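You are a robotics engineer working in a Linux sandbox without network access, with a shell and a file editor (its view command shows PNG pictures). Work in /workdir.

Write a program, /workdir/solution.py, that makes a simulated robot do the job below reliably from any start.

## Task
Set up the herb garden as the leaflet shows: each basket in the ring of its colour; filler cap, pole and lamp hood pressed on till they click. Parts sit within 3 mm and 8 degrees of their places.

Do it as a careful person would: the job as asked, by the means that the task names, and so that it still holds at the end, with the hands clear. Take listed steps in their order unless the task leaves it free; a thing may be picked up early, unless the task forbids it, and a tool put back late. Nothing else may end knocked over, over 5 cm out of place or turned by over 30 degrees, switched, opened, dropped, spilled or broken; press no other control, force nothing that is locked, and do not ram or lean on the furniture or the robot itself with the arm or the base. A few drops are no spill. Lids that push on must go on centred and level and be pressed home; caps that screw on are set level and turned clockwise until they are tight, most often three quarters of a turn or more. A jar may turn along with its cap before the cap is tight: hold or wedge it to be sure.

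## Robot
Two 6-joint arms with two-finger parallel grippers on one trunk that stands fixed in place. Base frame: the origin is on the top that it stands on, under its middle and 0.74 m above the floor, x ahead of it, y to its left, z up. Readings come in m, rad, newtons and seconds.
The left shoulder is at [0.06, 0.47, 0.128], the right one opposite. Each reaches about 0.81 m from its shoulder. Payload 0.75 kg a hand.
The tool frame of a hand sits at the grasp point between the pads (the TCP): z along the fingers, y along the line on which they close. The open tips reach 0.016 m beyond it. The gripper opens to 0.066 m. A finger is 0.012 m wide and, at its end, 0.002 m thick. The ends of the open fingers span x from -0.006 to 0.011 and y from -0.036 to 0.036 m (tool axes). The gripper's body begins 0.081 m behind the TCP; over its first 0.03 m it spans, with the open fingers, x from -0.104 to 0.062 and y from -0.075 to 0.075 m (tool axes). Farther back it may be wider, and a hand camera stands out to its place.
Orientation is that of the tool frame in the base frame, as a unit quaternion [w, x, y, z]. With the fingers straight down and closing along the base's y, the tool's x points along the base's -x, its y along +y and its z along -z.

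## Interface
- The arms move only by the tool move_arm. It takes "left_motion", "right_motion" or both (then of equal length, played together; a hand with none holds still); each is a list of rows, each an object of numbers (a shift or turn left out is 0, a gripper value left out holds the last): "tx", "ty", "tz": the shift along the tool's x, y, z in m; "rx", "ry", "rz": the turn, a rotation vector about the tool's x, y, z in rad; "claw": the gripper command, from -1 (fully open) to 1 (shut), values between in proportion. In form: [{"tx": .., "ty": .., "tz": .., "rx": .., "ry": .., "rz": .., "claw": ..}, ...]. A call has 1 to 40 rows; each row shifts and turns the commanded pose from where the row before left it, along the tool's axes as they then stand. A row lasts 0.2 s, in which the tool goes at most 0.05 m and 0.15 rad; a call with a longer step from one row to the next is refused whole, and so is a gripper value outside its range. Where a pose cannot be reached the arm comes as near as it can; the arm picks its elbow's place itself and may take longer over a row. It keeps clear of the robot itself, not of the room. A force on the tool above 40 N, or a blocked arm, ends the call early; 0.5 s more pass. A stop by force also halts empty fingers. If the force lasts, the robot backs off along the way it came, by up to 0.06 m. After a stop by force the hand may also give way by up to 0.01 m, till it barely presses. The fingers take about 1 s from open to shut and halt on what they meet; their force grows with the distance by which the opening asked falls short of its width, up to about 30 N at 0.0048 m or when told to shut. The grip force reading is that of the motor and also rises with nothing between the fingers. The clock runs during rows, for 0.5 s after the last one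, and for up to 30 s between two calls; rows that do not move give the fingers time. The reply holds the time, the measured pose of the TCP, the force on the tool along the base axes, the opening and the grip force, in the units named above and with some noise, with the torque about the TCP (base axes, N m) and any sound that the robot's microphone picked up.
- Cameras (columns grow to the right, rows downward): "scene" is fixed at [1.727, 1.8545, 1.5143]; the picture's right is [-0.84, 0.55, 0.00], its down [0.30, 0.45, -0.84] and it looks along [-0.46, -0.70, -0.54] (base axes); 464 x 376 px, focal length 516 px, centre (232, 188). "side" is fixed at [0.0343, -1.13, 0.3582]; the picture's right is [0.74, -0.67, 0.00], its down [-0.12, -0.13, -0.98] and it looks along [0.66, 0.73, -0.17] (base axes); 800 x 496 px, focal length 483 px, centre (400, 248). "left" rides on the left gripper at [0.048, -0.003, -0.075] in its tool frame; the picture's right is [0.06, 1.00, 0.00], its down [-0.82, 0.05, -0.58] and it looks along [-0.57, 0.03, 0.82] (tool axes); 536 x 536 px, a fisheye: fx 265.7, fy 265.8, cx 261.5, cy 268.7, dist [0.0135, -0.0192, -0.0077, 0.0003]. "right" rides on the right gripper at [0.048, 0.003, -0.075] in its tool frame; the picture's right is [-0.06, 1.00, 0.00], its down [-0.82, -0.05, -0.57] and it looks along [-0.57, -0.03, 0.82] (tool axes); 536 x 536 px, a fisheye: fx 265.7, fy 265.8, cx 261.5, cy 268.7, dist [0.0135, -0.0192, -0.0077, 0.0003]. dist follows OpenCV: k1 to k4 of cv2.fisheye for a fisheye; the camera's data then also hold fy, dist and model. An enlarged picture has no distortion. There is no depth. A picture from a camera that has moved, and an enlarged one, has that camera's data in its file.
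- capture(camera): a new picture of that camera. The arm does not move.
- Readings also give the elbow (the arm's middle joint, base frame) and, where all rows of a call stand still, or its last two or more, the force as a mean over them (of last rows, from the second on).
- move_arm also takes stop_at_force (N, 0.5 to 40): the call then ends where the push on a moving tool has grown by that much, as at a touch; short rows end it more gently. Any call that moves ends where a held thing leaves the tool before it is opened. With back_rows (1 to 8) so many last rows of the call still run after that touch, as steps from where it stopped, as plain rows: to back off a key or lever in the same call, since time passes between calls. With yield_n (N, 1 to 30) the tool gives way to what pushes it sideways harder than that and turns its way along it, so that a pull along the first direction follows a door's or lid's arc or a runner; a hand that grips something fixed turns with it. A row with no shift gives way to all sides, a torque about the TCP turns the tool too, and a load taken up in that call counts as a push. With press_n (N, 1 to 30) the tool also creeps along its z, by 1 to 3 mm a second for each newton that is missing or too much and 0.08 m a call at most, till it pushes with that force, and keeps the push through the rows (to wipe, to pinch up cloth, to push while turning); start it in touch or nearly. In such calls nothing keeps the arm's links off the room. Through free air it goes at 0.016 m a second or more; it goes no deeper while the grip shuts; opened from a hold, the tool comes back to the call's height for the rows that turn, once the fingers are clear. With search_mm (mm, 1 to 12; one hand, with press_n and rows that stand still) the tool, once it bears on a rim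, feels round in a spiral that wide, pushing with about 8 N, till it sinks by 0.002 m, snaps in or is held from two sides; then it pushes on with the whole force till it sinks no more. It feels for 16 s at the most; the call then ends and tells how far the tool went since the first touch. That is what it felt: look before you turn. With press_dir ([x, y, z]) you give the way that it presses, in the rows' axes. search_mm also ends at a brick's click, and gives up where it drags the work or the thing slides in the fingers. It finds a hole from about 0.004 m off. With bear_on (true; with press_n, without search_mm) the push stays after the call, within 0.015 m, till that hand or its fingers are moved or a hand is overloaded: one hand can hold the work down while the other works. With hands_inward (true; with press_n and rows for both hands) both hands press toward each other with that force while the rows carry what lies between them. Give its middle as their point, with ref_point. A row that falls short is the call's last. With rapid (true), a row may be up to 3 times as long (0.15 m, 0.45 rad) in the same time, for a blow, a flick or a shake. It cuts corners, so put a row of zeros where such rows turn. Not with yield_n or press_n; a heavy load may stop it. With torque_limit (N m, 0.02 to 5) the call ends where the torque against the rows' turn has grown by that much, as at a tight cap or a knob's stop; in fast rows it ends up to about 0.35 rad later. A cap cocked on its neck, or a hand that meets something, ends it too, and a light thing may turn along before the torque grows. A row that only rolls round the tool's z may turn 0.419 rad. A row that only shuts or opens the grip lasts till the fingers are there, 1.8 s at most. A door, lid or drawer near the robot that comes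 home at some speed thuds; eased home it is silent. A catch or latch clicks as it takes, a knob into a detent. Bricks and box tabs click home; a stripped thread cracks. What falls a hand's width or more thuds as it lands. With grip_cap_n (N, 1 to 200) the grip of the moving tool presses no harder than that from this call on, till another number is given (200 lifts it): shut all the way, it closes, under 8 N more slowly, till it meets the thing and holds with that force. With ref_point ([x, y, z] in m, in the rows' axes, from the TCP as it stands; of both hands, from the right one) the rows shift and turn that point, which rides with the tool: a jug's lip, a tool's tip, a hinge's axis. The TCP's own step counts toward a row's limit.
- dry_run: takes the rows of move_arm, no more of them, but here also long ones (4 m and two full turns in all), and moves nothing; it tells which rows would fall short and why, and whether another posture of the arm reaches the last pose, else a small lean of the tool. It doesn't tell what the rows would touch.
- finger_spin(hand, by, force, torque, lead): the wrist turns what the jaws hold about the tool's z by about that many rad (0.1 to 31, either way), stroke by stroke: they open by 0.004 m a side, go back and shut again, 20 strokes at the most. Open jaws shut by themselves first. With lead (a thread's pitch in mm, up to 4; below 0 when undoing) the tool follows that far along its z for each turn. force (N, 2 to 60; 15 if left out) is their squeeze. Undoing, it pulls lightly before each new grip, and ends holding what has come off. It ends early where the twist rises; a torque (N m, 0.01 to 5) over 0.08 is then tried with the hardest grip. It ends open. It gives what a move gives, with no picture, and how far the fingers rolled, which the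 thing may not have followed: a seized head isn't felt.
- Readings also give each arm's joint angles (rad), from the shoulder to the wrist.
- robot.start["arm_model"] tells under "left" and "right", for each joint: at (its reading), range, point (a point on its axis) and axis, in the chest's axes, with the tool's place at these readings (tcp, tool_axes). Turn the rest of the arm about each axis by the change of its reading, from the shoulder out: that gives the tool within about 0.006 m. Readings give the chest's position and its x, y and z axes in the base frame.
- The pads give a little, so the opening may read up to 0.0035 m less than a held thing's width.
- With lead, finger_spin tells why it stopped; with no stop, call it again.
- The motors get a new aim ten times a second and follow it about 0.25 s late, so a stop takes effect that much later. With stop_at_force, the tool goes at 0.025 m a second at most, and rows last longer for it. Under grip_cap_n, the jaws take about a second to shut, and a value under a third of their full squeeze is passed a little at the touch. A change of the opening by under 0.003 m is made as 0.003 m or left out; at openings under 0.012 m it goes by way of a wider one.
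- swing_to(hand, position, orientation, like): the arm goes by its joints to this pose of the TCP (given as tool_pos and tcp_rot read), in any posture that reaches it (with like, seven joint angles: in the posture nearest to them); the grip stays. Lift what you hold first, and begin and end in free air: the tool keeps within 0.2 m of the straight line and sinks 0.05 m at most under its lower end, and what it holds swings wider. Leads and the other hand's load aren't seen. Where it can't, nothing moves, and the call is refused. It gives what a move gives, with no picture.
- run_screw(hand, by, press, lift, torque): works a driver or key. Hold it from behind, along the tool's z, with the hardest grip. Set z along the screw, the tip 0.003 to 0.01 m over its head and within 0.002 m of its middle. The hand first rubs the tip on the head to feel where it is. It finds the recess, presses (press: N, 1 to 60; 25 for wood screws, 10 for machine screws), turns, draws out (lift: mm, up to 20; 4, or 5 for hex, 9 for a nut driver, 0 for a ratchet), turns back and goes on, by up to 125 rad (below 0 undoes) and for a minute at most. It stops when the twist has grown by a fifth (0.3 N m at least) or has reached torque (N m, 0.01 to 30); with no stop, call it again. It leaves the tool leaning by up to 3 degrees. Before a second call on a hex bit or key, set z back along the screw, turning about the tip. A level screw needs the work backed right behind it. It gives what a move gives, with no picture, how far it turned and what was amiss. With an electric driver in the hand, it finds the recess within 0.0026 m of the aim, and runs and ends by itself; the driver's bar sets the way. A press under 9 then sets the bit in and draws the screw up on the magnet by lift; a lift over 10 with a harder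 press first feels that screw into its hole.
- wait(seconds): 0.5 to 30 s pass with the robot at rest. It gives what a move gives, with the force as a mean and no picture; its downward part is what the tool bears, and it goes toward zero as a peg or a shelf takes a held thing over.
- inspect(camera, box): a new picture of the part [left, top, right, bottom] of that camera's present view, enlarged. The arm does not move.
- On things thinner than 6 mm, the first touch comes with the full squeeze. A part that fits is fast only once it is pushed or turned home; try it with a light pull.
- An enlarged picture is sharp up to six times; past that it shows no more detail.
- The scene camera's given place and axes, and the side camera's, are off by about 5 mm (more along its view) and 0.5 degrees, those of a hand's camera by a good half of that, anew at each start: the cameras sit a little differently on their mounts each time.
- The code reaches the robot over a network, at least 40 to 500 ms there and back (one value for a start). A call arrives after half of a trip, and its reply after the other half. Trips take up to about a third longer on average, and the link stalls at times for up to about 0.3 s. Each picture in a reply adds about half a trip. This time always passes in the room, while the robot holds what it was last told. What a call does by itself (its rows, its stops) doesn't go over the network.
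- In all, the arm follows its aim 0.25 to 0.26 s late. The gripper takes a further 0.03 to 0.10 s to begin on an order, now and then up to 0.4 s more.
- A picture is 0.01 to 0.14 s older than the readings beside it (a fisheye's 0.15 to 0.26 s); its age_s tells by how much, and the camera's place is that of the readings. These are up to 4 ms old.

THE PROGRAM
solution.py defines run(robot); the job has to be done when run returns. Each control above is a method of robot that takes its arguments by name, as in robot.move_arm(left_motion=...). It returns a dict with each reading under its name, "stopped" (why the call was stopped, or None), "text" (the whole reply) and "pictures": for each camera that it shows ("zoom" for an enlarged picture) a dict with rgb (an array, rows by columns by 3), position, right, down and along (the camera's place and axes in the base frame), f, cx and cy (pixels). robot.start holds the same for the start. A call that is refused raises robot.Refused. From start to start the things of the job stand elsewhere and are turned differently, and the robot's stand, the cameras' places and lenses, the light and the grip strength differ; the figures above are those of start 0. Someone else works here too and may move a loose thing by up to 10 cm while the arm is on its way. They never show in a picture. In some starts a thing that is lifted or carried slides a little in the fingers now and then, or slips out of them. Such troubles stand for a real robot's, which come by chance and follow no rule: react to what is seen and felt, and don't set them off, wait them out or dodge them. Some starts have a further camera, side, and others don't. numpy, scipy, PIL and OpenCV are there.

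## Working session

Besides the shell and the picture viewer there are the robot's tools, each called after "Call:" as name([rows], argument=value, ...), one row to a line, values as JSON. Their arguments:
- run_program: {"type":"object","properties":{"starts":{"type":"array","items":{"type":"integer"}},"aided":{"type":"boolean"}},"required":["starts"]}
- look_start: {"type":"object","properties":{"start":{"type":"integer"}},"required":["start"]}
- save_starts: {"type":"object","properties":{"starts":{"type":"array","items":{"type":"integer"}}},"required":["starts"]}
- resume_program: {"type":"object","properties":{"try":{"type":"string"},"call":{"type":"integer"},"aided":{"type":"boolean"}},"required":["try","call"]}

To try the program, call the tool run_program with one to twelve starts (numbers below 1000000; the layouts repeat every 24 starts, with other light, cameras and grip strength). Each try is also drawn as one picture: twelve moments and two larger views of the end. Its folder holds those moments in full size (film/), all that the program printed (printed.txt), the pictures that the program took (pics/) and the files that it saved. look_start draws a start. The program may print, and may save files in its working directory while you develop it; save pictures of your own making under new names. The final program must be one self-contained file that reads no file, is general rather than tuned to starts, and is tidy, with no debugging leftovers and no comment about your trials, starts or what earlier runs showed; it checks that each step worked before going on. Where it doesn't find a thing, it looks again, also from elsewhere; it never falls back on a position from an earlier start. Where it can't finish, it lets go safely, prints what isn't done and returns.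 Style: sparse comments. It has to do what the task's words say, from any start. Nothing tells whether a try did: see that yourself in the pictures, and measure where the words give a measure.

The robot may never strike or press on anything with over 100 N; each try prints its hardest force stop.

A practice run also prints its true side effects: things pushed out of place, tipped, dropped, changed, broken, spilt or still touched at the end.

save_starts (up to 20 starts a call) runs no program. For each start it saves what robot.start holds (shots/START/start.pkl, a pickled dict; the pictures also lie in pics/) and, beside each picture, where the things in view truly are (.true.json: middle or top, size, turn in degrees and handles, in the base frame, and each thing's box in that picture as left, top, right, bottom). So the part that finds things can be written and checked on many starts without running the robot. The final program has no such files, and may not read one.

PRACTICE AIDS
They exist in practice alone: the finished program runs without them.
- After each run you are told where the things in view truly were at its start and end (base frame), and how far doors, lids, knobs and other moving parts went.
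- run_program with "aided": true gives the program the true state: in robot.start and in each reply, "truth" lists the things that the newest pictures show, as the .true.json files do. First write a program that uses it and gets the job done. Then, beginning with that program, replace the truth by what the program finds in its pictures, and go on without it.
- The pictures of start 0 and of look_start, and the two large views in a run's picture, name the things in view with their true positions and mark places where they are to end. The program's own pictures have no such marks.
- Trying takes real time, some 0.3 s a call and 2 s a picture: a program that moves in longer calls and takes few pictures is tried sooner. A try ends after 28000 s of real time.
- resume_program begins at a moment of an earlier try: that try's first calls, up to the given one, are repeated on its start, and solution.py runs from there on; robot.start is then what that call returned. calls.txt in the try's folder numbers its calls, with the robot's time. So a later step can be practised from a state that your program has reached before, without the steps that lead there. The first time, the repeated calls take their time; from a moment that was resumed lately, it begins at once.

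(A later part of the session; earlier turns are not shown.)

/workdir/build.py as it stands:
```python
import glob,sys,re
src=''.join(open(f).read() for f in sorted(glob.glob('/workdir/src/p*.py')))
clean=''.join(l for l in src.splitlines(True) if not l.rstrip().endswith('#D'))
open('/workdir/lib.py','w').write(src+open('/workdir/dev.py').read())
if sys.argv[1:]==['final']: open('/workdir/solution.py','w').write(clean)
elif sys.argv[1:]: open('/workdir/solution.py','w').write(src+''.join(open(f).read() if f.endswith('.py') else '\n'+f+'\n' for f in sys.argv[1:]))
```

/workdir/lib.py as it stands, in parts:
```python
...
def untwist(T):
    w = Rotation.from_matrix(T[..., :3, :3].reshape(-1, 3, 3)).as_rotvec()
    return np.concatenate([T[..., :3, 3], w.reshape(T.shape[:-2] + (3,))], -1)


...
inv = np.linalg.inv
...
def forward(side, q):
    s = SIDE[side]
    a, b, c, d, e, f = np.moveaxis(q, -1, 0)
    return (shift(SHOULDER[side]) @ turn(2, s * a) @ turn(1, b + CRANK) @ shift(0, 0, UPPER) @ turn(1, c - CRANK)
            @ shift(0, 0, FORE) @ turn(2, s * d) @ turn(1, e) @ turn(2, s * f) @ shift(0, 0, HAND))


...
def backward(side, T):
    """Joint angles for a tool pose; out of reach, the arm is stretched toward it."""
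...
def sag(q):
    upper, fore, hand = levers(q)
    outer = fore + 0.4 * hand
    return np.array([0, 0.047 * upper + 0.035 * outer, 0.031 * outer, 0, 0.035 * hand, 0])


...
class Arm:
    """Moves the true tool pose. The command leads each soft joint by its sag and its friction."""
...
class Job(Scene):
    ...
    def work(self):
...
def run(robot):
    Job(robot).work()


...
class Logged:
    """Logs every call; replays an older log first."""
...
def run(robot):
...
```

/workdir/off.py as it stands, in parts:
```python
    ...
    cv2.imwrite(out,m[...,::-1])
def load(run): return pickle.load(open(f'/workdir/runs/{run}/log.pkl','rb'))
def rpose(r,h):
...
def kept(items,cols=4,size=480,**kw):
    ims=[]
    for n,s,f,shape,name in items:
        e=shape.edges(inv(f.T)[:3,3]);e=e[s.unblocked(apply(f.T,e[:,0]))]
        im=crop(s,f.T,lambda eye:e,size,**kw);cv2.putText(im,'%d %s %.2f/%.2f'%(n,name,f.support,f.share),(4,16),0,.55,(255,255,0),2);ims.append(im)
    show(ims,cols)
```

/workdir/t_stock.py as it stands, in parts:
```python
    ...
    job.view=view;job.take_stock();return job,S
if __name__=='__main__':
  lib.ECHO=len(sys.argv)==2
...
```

```bash
cd /workdir && grep -v -e found -e learn -e landmark -e fingers runs/011_start0/dbg.txt | cut -c1-220 | head -70; echo; grep -v -e found -e learn -e landmark -e fingers -e trim runs/011_start11/dbg.txt | cut -c1-220 | sed -n 22,100p
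```

```text
   0   travel [ 0.36 -0.36  0.2 ] -0.005 (0, 0)
   4   travel [ 0.33 -0.25  0.17] -0.005 (0, 0)
   7   travel [ 0.45 -0.27  0.16] -0.005 (0, 0)
  10   travel [ 0.5  -0.2   0.19] -0.005 (0, 0)
  13   travel [ 0.49 -0.3   0.19] -0.005 (0, 0)
  16   travel [ 0.42 -0.08  0.2 ] -0.005 (0, 0)
  19   travel [0.4  0.42 0.24] -0.005 (0, 0)
  23   travel [0.38 0.32 0.19] -0.005 (0, 0)
  26   travel [0.5  0.36 0.22] -0.005 (0, 0)
  29   travel [0.43 0.14 0.23] -0.005 (0, 0)
  32   travel [0.4  0.24 0.2 ] -0.005 (0, 0)
  35   travel [0.48 0.12 0.17] -0.005 (0, 0)
  38 green basket 1
  38 yellow basket 1
  38 red basket 1
  38 purple basket 1
  38 blue basket 1
  38 cone 5
  38 pump 1
  38 dome 5
  38 pole 1
  38 cap 1
  38 drag [0.4912 0.1022] 138 grip 27 [0.047 0.061 0.07 ] (np.int64(46), np.float64(0.004457608270511717)) 46
  38   travel [0.4154 0.0885 0.115 ] 0 (0, 0)
  41   spot tank 0.969 0.675 [-0.4  0.5  0.6  1.5 -0.3 -0.4]
  41    trim [ 0.2829 -0.3632 -0.0687]
  44   spot tank 0.809 0.368 [-0.6 -0.2  0.9 -3.  -0.  -1.4]
  44   at grasp [ 1.9 -1.6  2.1  4.2  4.   1.1] -2.07
  45    trim [-1.3741 -0.1167  0.0204]
  46    trim [-0.5963 -0.7271  0.0121]
  47   gap 0.0026 0.003
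  51   travel [0.4199 0.1433 0.21  ] -0.005 (0, 0)
  54   spot tank 0.941 0.922 [ 10.8  -5.4   0.   -5.7   4.2 133.6]
  54 drag [0.4752 0.0978] 8.72 grip 1 [-0.     0.076  0.074] (np.int64(5), np.float64(0.007749150671180762)) 5
  54   travel [0.464  0.1733 0.1186] -0.003 (0, 0)
  57   spot tank 0.881 0.538 [-0.3 -0.4  0.3 -2.4  0.2  2.3]
  57    trim [-1.1365 -2.2039 -0.041 ]
  60   spot tank 0.778 0.432 [ 0.4  0.1  1.   3.9 -0.3  0.4]
  60   at grasp [ 0.6 -0.   2.2  0.3  3.5 -2.8] -2.21
  61    trim [ 0.9332  0.9183 -0.0269]
  62    trim [-2.9817  0.5882  0.0128]
  63    trim [0.5765 0.0244 0.0311]
  64   gap 0.0326 0.033
  67   travel [0.4155 0.1378 0.21  ] -0.00308 (0, 0)
  70   spot tank 0.927 0.927 [ 0.4  0.4 -0.2 -2.8  4.2  7.9]
  70 install pump (np.float64(0.0067136350681612795), np.int64(14), np.float64(0.0), np.float64(0.008116605410821579), np.float64(0.005365431388253746)) tilt 20
  70   travel [0.5007 0.4574 0.0801] 0.00498 (0, 0)
  73   spot pump 1 1 [ 3.8  5.6 -0.6 -0.3  1.5 13.5]
  73    trim [3.5662 4.3447 0.3736]
  74    trim [-0.4583  1.397   0.1041]
  77   spot pump 0.974 1 [ 0.1 -0.2 -0.1  1.6  1.3  0.7]
  77   at grasp [ 0.8  0.9  2.2  0.7  0.5 -8.4] -2.32
  78    trim [-1.3546 -0.3524  0.047 ]
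  79    trim [-1.7033  1.058   0.0954]
  80    trim [-0.1753  0.2879  0.0867]
  81   gap 0.0311 0.032
  84   spot pump 1 0.763 [-0.2  0.1  0.1  1.1  5.7 -1.2]
  84   travel [0.46   0.0972 0.0774] 0.0092 (0, 0.09)
  88   spot tank 0.938 0.25 [ 0.2  0.4  0.2  4.3 -2.   6. ]
  88   spot pump 0.966 0.763 [ 0.1  0.  -0.   0.5  2.9  0.5]
  91   spot tank 0.905 0.111 [ 0.5 -0.2  0.5  0.6 -0.1 -1.4]
  91 Traceback (most recent call last):
  File "solution.py", line 1326, in run
    _main(LOG)
    ~~~~~^^^^^
  File "solution.py", line 1228, in run
    Job(robot).work()
    ~~~~~~~~~~~~~~~^^
  File "solution.py", line 1214, in work
    self.install(left, self.pump, Seat(tank, shift(0, 0, 0.003), 0.009, 0.001, (0, 180)))

  38 cap 1
  38 drag [0.4849 0.0827] 171 grip 49 [ 0.1335 -0.0008  0.0705] (np.int64(47), np.float64(-0.0035198209773379023)) 55
  38   travel [0.3533 0.1053 0.1155] 0.00515 (0, 0)
  41   spot tank 0.87 0.29 [-0.3  1.  -0.3  0.6  1.  -7. ]
  44   spot tank 0.667 0.281 [ 0.6 -0.6 -0.1  0.2  1.   5.5]
  44   at grasp [-1.4  0.1  2.1 -1.1 -4.6  4.7] -1.71
  46   gap 0.0028 0.003
  50   travel [0.4163 0.1422 0.21  ] -0.00109 (0, 0)
  53   spot tank 0.869 0.823 [ -0.  -17.9   0.1  -1.5   2.5 148.7]
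  53 drag [0.4687 0.0856] 36.2 grip 1 [-0.     0.076  0.074] (np.int64(15), np.float64(0.008041886510551667)) 15
  53   travel [0.4239 0.1471 0.119 ] -0.003 (0, 0)
  56   spot tank 0.835 0.541 [ 0.7  0.6 -0.1  0.4  0.   3.8]
  59   spot tank 0.698 0.429 [ 0.4 -0.1  0.3 -0.1  0.5 -0.9]
  59   at grasp [ 0.4 -1.1  2.5  6.7  2.9 -2.7] -2.49
  61   gap 0.0327 0.033
  64   travel [0.4164 0.1408 0.21  ] -0.00352 (0, 0)
  67   spot tank 0.901 0.92 [ 8.   0.7  0.2  0.4  0.5 93.1]
  67 drag [0.4685 0.1009] 5.9 grip 18 [-0.047  0.061  0.07 ] (np.int64(4), np.float64(0.007694807667401403)) 4
  67   travel [0.4155 0.1567 0.1153] -0.005 (0, 0)
  70   spot tank 0.934 0.595 [ 0.9  0.4 -0.   0.3 -6.6  1.6]
  73   spot tank 0.931 0.367 [-0.4 -0.   0.3 -1.5 -7.1  0. ]
  73   at grasp [-0.3 -0.8  0.8  5.   0.6 -1.9] -0.774
  74   gap 0.0028 0.003
  77   travel [0.4183 0.1418 0.21  ] -0.005 (0, 0)
  80   spot tank 0.927 0.932 [ 1.4  0.8  0.2 -1.3  1.7 22.6]
  80 install pump (np.float64(0.009650611770640697), np.int64(1), np.float64(0.0), np.float64(0.009901257462625854), np.float64(0.00787316911307101)) tilt 15
  80   travel [0.5075 0.4823 0.0764] 0 (0, 0)
  83   spot pump 0.951 1 [-2.5  1.4 -1.8 -0.3 -0.  -0.7]
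  86   spot pump 0.925 1 [ 0.2  0.1 -1.2  1.1 -0.2  0. ]
  86   at grasp [-0.8 -0.7  2.4  0.3 -2.  -3. ] -2.5
  89   gap 0.0311 0.032
  92   spot pump 0.966 0.716 [ 0.2 -0.2  0.4 -0.1 23.9 -0.3]
  92   travel [0.4581 0.102  0.076 ] 0.00218 (0, 0.09)
  96   spot tank 0.986 0.343 [-0.5  1.3 -0.6 10.2  0.5 -0.7]
  96   spot pump 0.966 0.716 [  0.3  -0.1  -0.6   1.9 -23.6   4.1]
  99   spot tank 0.938 0.246 [ 0.5 -0.7 -0.6  5.4  1.7  3.1]
  99   spot pump 0.638 0.716 [ 3.1 -0.  -0.  -0.3  0.5  0.4]
 101   at place [  2.4   0.9   2.  -14.1   6.1   1. ]
 105   spot tank 1 0.414 [-0.1  0.6 -0.5  8.8  1.  -1.2]
 105   spot pump 0.566 1 [  1.7   0.5   3.4 -17.4  20.3   2.9]
 105 drag [0.4637 0.1033] 2.08 grip 18 [-0.047  0.061  0.07 ] (np.int64(13), np.float64(0.007737935530117994)) 13
 105   travel [0.4146 0.1619 0.1151] 0.000644 (0.04, 0)
 109   spot tank 0.924 0.592 [ 1.2 -0.4 -0.2  1.  -6.2  0.4]
 113   spot tank 0.932 0.374 [-1.   0.2  0.6  1.1 -6.3 -0.9]
 113   at grasp [ 0.1  0.5  1.4  3.5  1.3 -0.5] -1.38
 114   gap 0.0028 0.003
 117   travel [0.4178 0.069  0.21  ] 0.0056 (0, 0)
 120   spot tank 0.898 0.935 [ 0.5 -0.8 -0.6 -2.8  1.7  8.7]
 120 drag [0.4582 0.0235] 1.98 grip 18 [-0.047  0.061  0.07 ] (np.int64(3), np.float64(0.007667749025908752)) 3
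 120   travel [0.4093 0.083  0.1143] 0.00478 (0, 0)
 123   spot tank 0.935 0.605 [ 0.5  0.6 -0.  -0.3 -5.8  4.1]
 126   spot tank 0.903 0.365 [-0.7  0.2  0.2 -1.7 -5.7 -1.7]
 126   at grasp [-1.3  0.1  0.5  2.5  3.5 -4.7] -0.458
 130   gap 0.0028 0.003
 133   travel [0.4181 0.0676 0.21  ] 0.00584 (0, 0)
 136   spot tank 0.917 0.935 [ 0.2 -0.2 -0.5 -2.2  2.4  4.3]
 136   travel [0.36 0.46 0.26] -0.005 (0, 0)
 137   travel [ 0.4135 -0.0326  0.23  ] -0.005 (0, 0)
 140   travel [ 0.4396 -0.044   0.2   ] -0.005 (0, 0)
 143   travel [ 0.4049 -0.0058  0.19  ] -0.005 (0, 0)
 146 install deck (np.float64(0.01096846782483367), np.int64(20), np.float64(0.0), np.float64(0.009127406992937662), np.float64(0.00928320132602241)) tilt 40
 146   travel [ 0.4004 -0.2181  0.0806] -0.005 (0, 0)
 149   spot deck 1 0.709 [ 0.   0.1  0.3 -5.4  0.8  0.5]
 152   spot deck 0.969 0.677 [-0.  -0.1  0.2 -3.9  1.6  0.8]
 152   at grasp [ 0.3  1.  -0.4 -4.2 -1.4 -2.3] 0.144
 154   gap 0.0074 0.006
 157   spot deck 0.945 0.706 [ 0.1 -0.3  0.1 -1.2  0.9 -3.5]
 157   travel [0.4574 0.0411 0.1393] -0.005 (0.09, 0.04)
 162   spot tank 0 0 [-10.    0.9   2.4  -6.8  18.  -48.2]
 162 Traceback (most recent call last):
  File "solution.py", line 1326, in run
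    _main(LOG)
    ~~~~~^^^^^
  File "solution.py", line 1228, in run
    Job(robot).work()
    ~~~~~~~~~~~~~~~^^
  File "solution.py", line 1220, in work
    self.install(right, deck, Seat(tank, shift(0, 0, 0.079), 0.012, 0.001))
    ~~~~~~~~~~~~^^^^^^^^^^^^^^^^^^^^^^^^^^^^^^^^^^^^^^^^^^^^^^^^^^^^^^^^^^^
```

View /workdir/runs/011_start0/film.png

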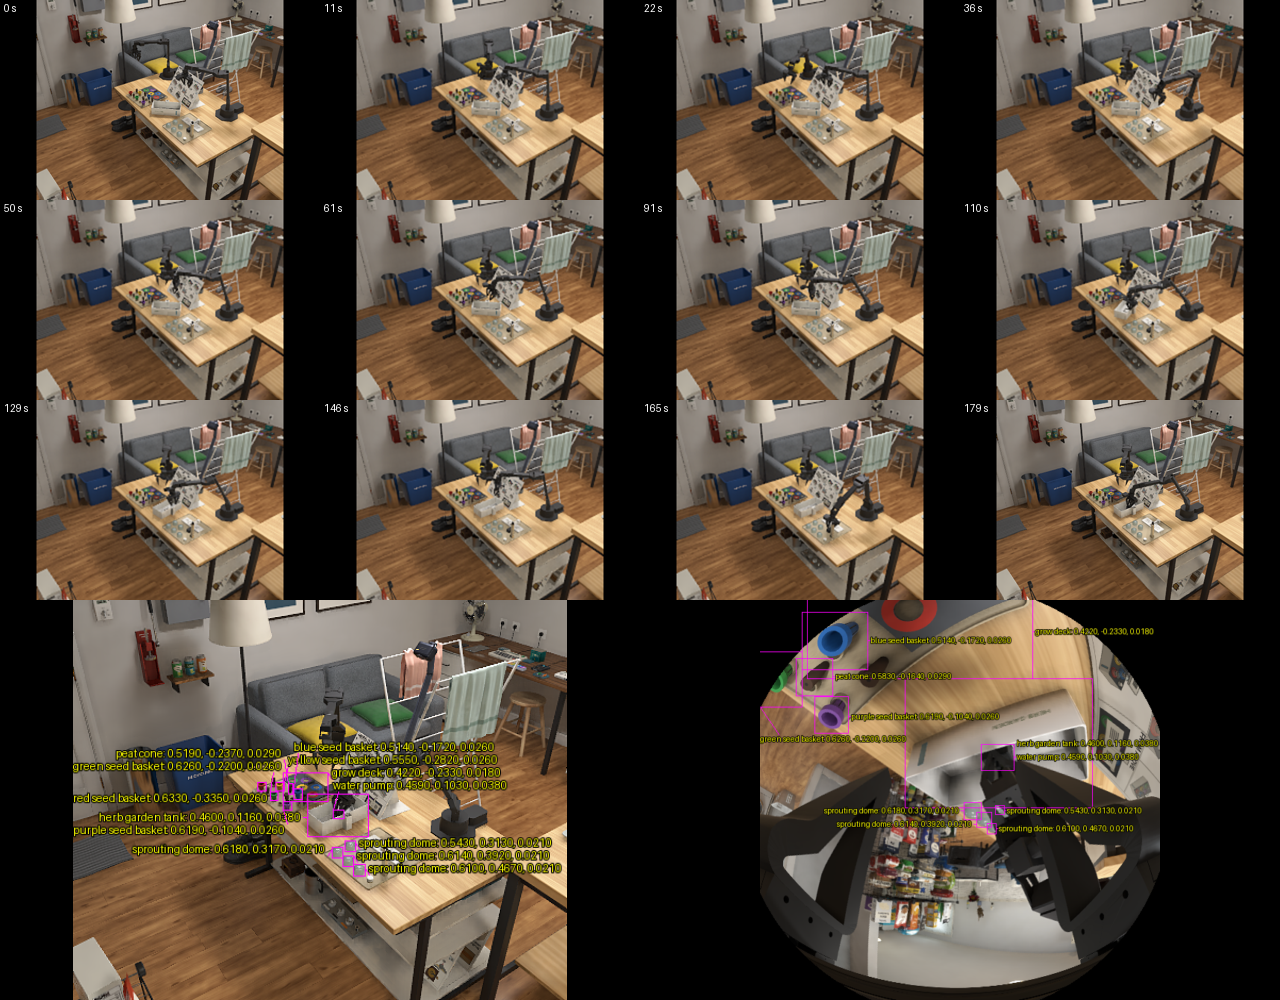

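```bash
cd /workdir && ls runs/011_start11 runs/011_start11/pics | head -30; cat > rp.py <<'E'
"""python3 rp.py RUN [calls or name filter] : replays a run with its own (or -lib: the current) code and draws fits"""
import sys,os,types,pickle,glob
sys.path.insert(0,'/workdir')
import off
from off import np
def replay(run,current=False,upto=None,echo=False,patch=None):
    d=f'/workdir/runs/{run}';n=run.split('_')[0]
    src='/workdir/lib.py' if current else (d+'/solution.py' if os.path.exists(d+'/solution.py') else f'/workdir/old/{n}.py')
    m=types.ModuleType('m');exec(compile(open(src).read(),src,'exec'),m.__dict__)
    m.KEPT=[];m.ECHO=echo;m.LOG=m.Logged(None,pickle.load(open(d+'/log.pkl','rb')),upto)
    if patch: patch(m)
    job=m.Job(m.LOG)
    try: job.work()
    except m.EndOfLog: pass
    except Exception as e: print('ended:',repr(e))
    return m,job
if __name__=='__main__':
    a=sys.argv[2:];cur='-lib' in a;a=[x for x in a if x!='-lib']
    calls=[int(x) for x in a if x.isdigit()];names=[x for x in a if not x.isdigit()]
    m,job=replay(sys.argv[1],cur,max(calls) if calls else None)
    K=[k for k in m.KEPT if (not calls or k[0] in calls) and (not names or any(x in k[4] for x in names))]
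    off.kept(K,4 if len(K)<=12 else 6,440 if len(K)<=12 else 300,gamma=.75)
E
mkdir -p old; cp solution.py old/011.py; python3 rp.py 011_start11 92 96 99 105 157
```

```text
runs/011_start11:
calls.txt
dbg.txt
film
film.png
log.pkl
pics
printed.txt
solution.py

runs/011_start11/pics:
000_left.json
000_left.png
000_right.json
000_right.png
000_scene.json
000_scene.png
000_side.json
000_side.png
005_right.json
005_right.png
008_right.json
008_right.png
012_right.json
012_right.png
016_right.json
016_right.png
019_right.json
019_right.png
023_right.json
```

View /tmp/m.png

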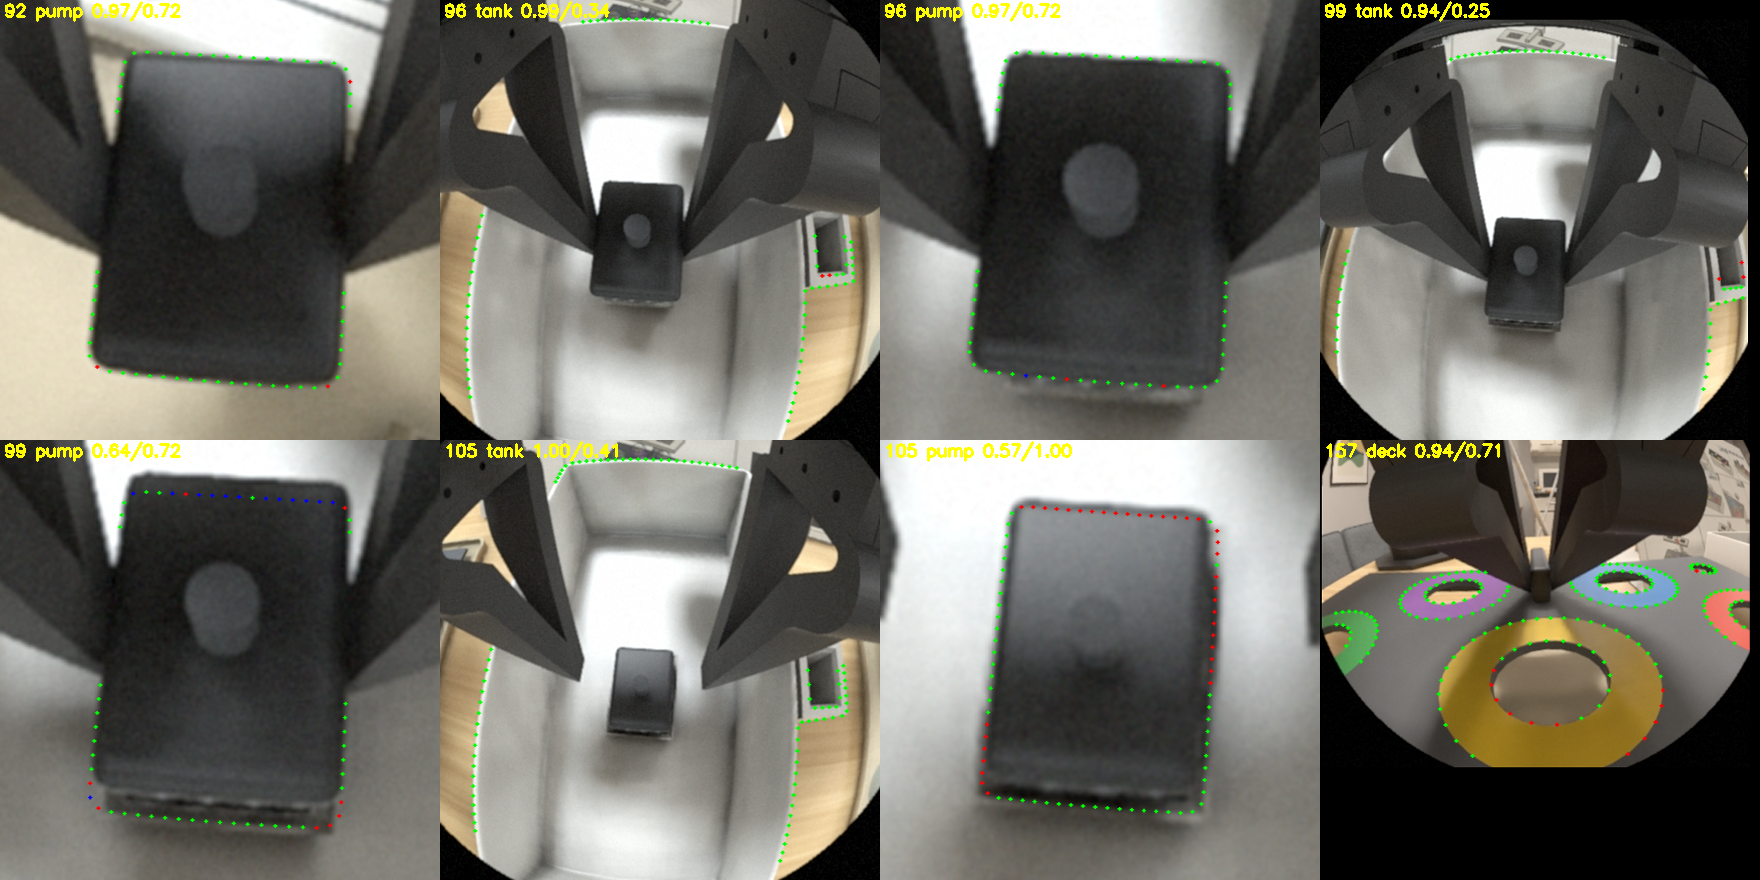

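```bash
cd /workdir && cat > /tmp/a.py <<'E'
import sys;sys.path.insert(0,'/workdir')
from rp import *
D=[]
def patch(m):
    old=m.Arm.hear
    def hear(self,r):
        old(self,r)
        if self.aim is not None and self.load is None:
            P=m.forward(self.side,self.q+np.vstack([np.zeros(6),1e-6*np.eye(6)]))
            J=np.c_[(P[1:,:3,3]-P[0,:3,3]),m.untwist(P[1:]@m.inv(P[0]))[:,3:]]/1e-6
            D.append((m.backward(self.side,self.aim)-self.q,J@np.r_[r[self.side+'_contact_force'],r[self.side+'_moment']],m.sag(self.q)))
    m.Arm.hear=hear
for r in('011_start11','011_start0'): replay(r,patch=patch)
e,t,s=map(np.array,zip(*D))
for j in range(6):
    A=np.c_[e[:,j],s[:,j],np.ones(len(e))];c=np.linalg.lstsq(A,t[:,j],rcond=None)[0];print(j,c.round(2),np.std(t[:,j]).round(3),np.std(A@c-t[:,j]).round(3))
E
python3 /tmp/a.py; python3 - <<'E'
import pickle
L=pickle.load(open('/workdir/runs/011_start11/log.pkl','rb'))
print(L[154][2]['text'][:1500]); print(L[154][2].keys())
E
```

```text
ended: Setback('the tank is not where it was')
ended: Setback('the tank is not where it was')
0 [-33.23   0.     0.04] 0.328 0.29
1 [-30.58  47.22  -1.21] 0.71 0.618
2 [-126.71 -175.93    0.32] 1.263 0.833
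3 [6.54 0.   0.01] 0.142 0.14
4 [32.75 19.01  0.1 ] 0.857 0.85
5 [-6.37  0.    0.01] 0.054 0.036
clock: 267.6
left_tool_pos: [0.3461, 0.4585, 0.2588]
left_tcp_rot: [0.028, 0.008, 0.999, -0.032]
left_contact_force: [2.0, 0.5, 1.3]
left_mean force: [1.44, -0.3, 0.55]
left_moment: [-0.02, -0.03, -0.04]
left_finger_gap: 0.0653
left_grasp_force: 0.0
left_joint angles: [-0.005, -0.274, 0.0, 1.761, 0.065, 1.6, -0.019]
left_elbow: [0.036, 0.47, 0.4331]
right_tool_pos: [0.3956, -0.2173, 0.0375]
right_tcp_rot: [-0.009, 0.935, -0.001, -0.355]
right_contact_force: [-0.5, 0.7, 2.1]
right_mean force: [-0.4, -0.15, 1.45]
right_moment: [-0.07, -0.13, 0.07]
right_finger_gap: 0.0074
right_grasp_force: 28.6
right_joint angles: [0.489, 0.775, 0.0, 1.183, 0.344, 1.824, -2.676]
right_elbow: [0.283, -0.3509, 0.3011]
right joints allow a turn about the tool's z of: [5.585, -0.349]
chest position: [-0.0, 0.0, 0.128]
chest axes: [[1.0, 0.0, 0.0], [0.0, 1.0, 0.0], [0.0, 0.0, 1.0]]
dict_keys(['stopped', 'text', 'clock', 'left_tool_pos', 'left_tcp_rot', 'left_contact_force', 'left_mean force', 'left_moment', 'left_finger_gap', 'left_grasp_force', 'left_joint angles', 'left_elbow', 'right_tool_pos', 'right_tcp_rot', 'right_contact_force', 'right_mean force', 'right_moment', 'right_finger_gap', 'right_grasp_force', 'right_joint angles', 'right_elbow', "right joints allow a turn about the tool's z of", 'chest position', 'chest axes', 'truth', 'pictures'])
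```

```bash
cd /workdir && ls && wc -l src/*.py dev.py rp.py off.py build.py
```

```text
build.py
cal8.py
calfit.py
dev.py
eng.py
expl.py
kin.py
lib.py
m_deck.py
m_fing.py
m_parts.py
m_tank.py
mont.py
off.py
old
pics
rp.py
runs
shape.py
shots
solution.py
src
start0
sv0.pkl
sv1.pkl
t_det.py
t_small.py
t_stock.py
truth.py
vis0.py
x_survey.py
  139 src/p1_geom.py
  349 src/p2_vision.py
  177 src/p3_models.py
  148 src/p4_arm.py
  181 src/p5_scene.py
  234 src/p6_job.py
  108 dev.py
   22 rp.py
   73 off.py
    6 build.py
 1437 total
```

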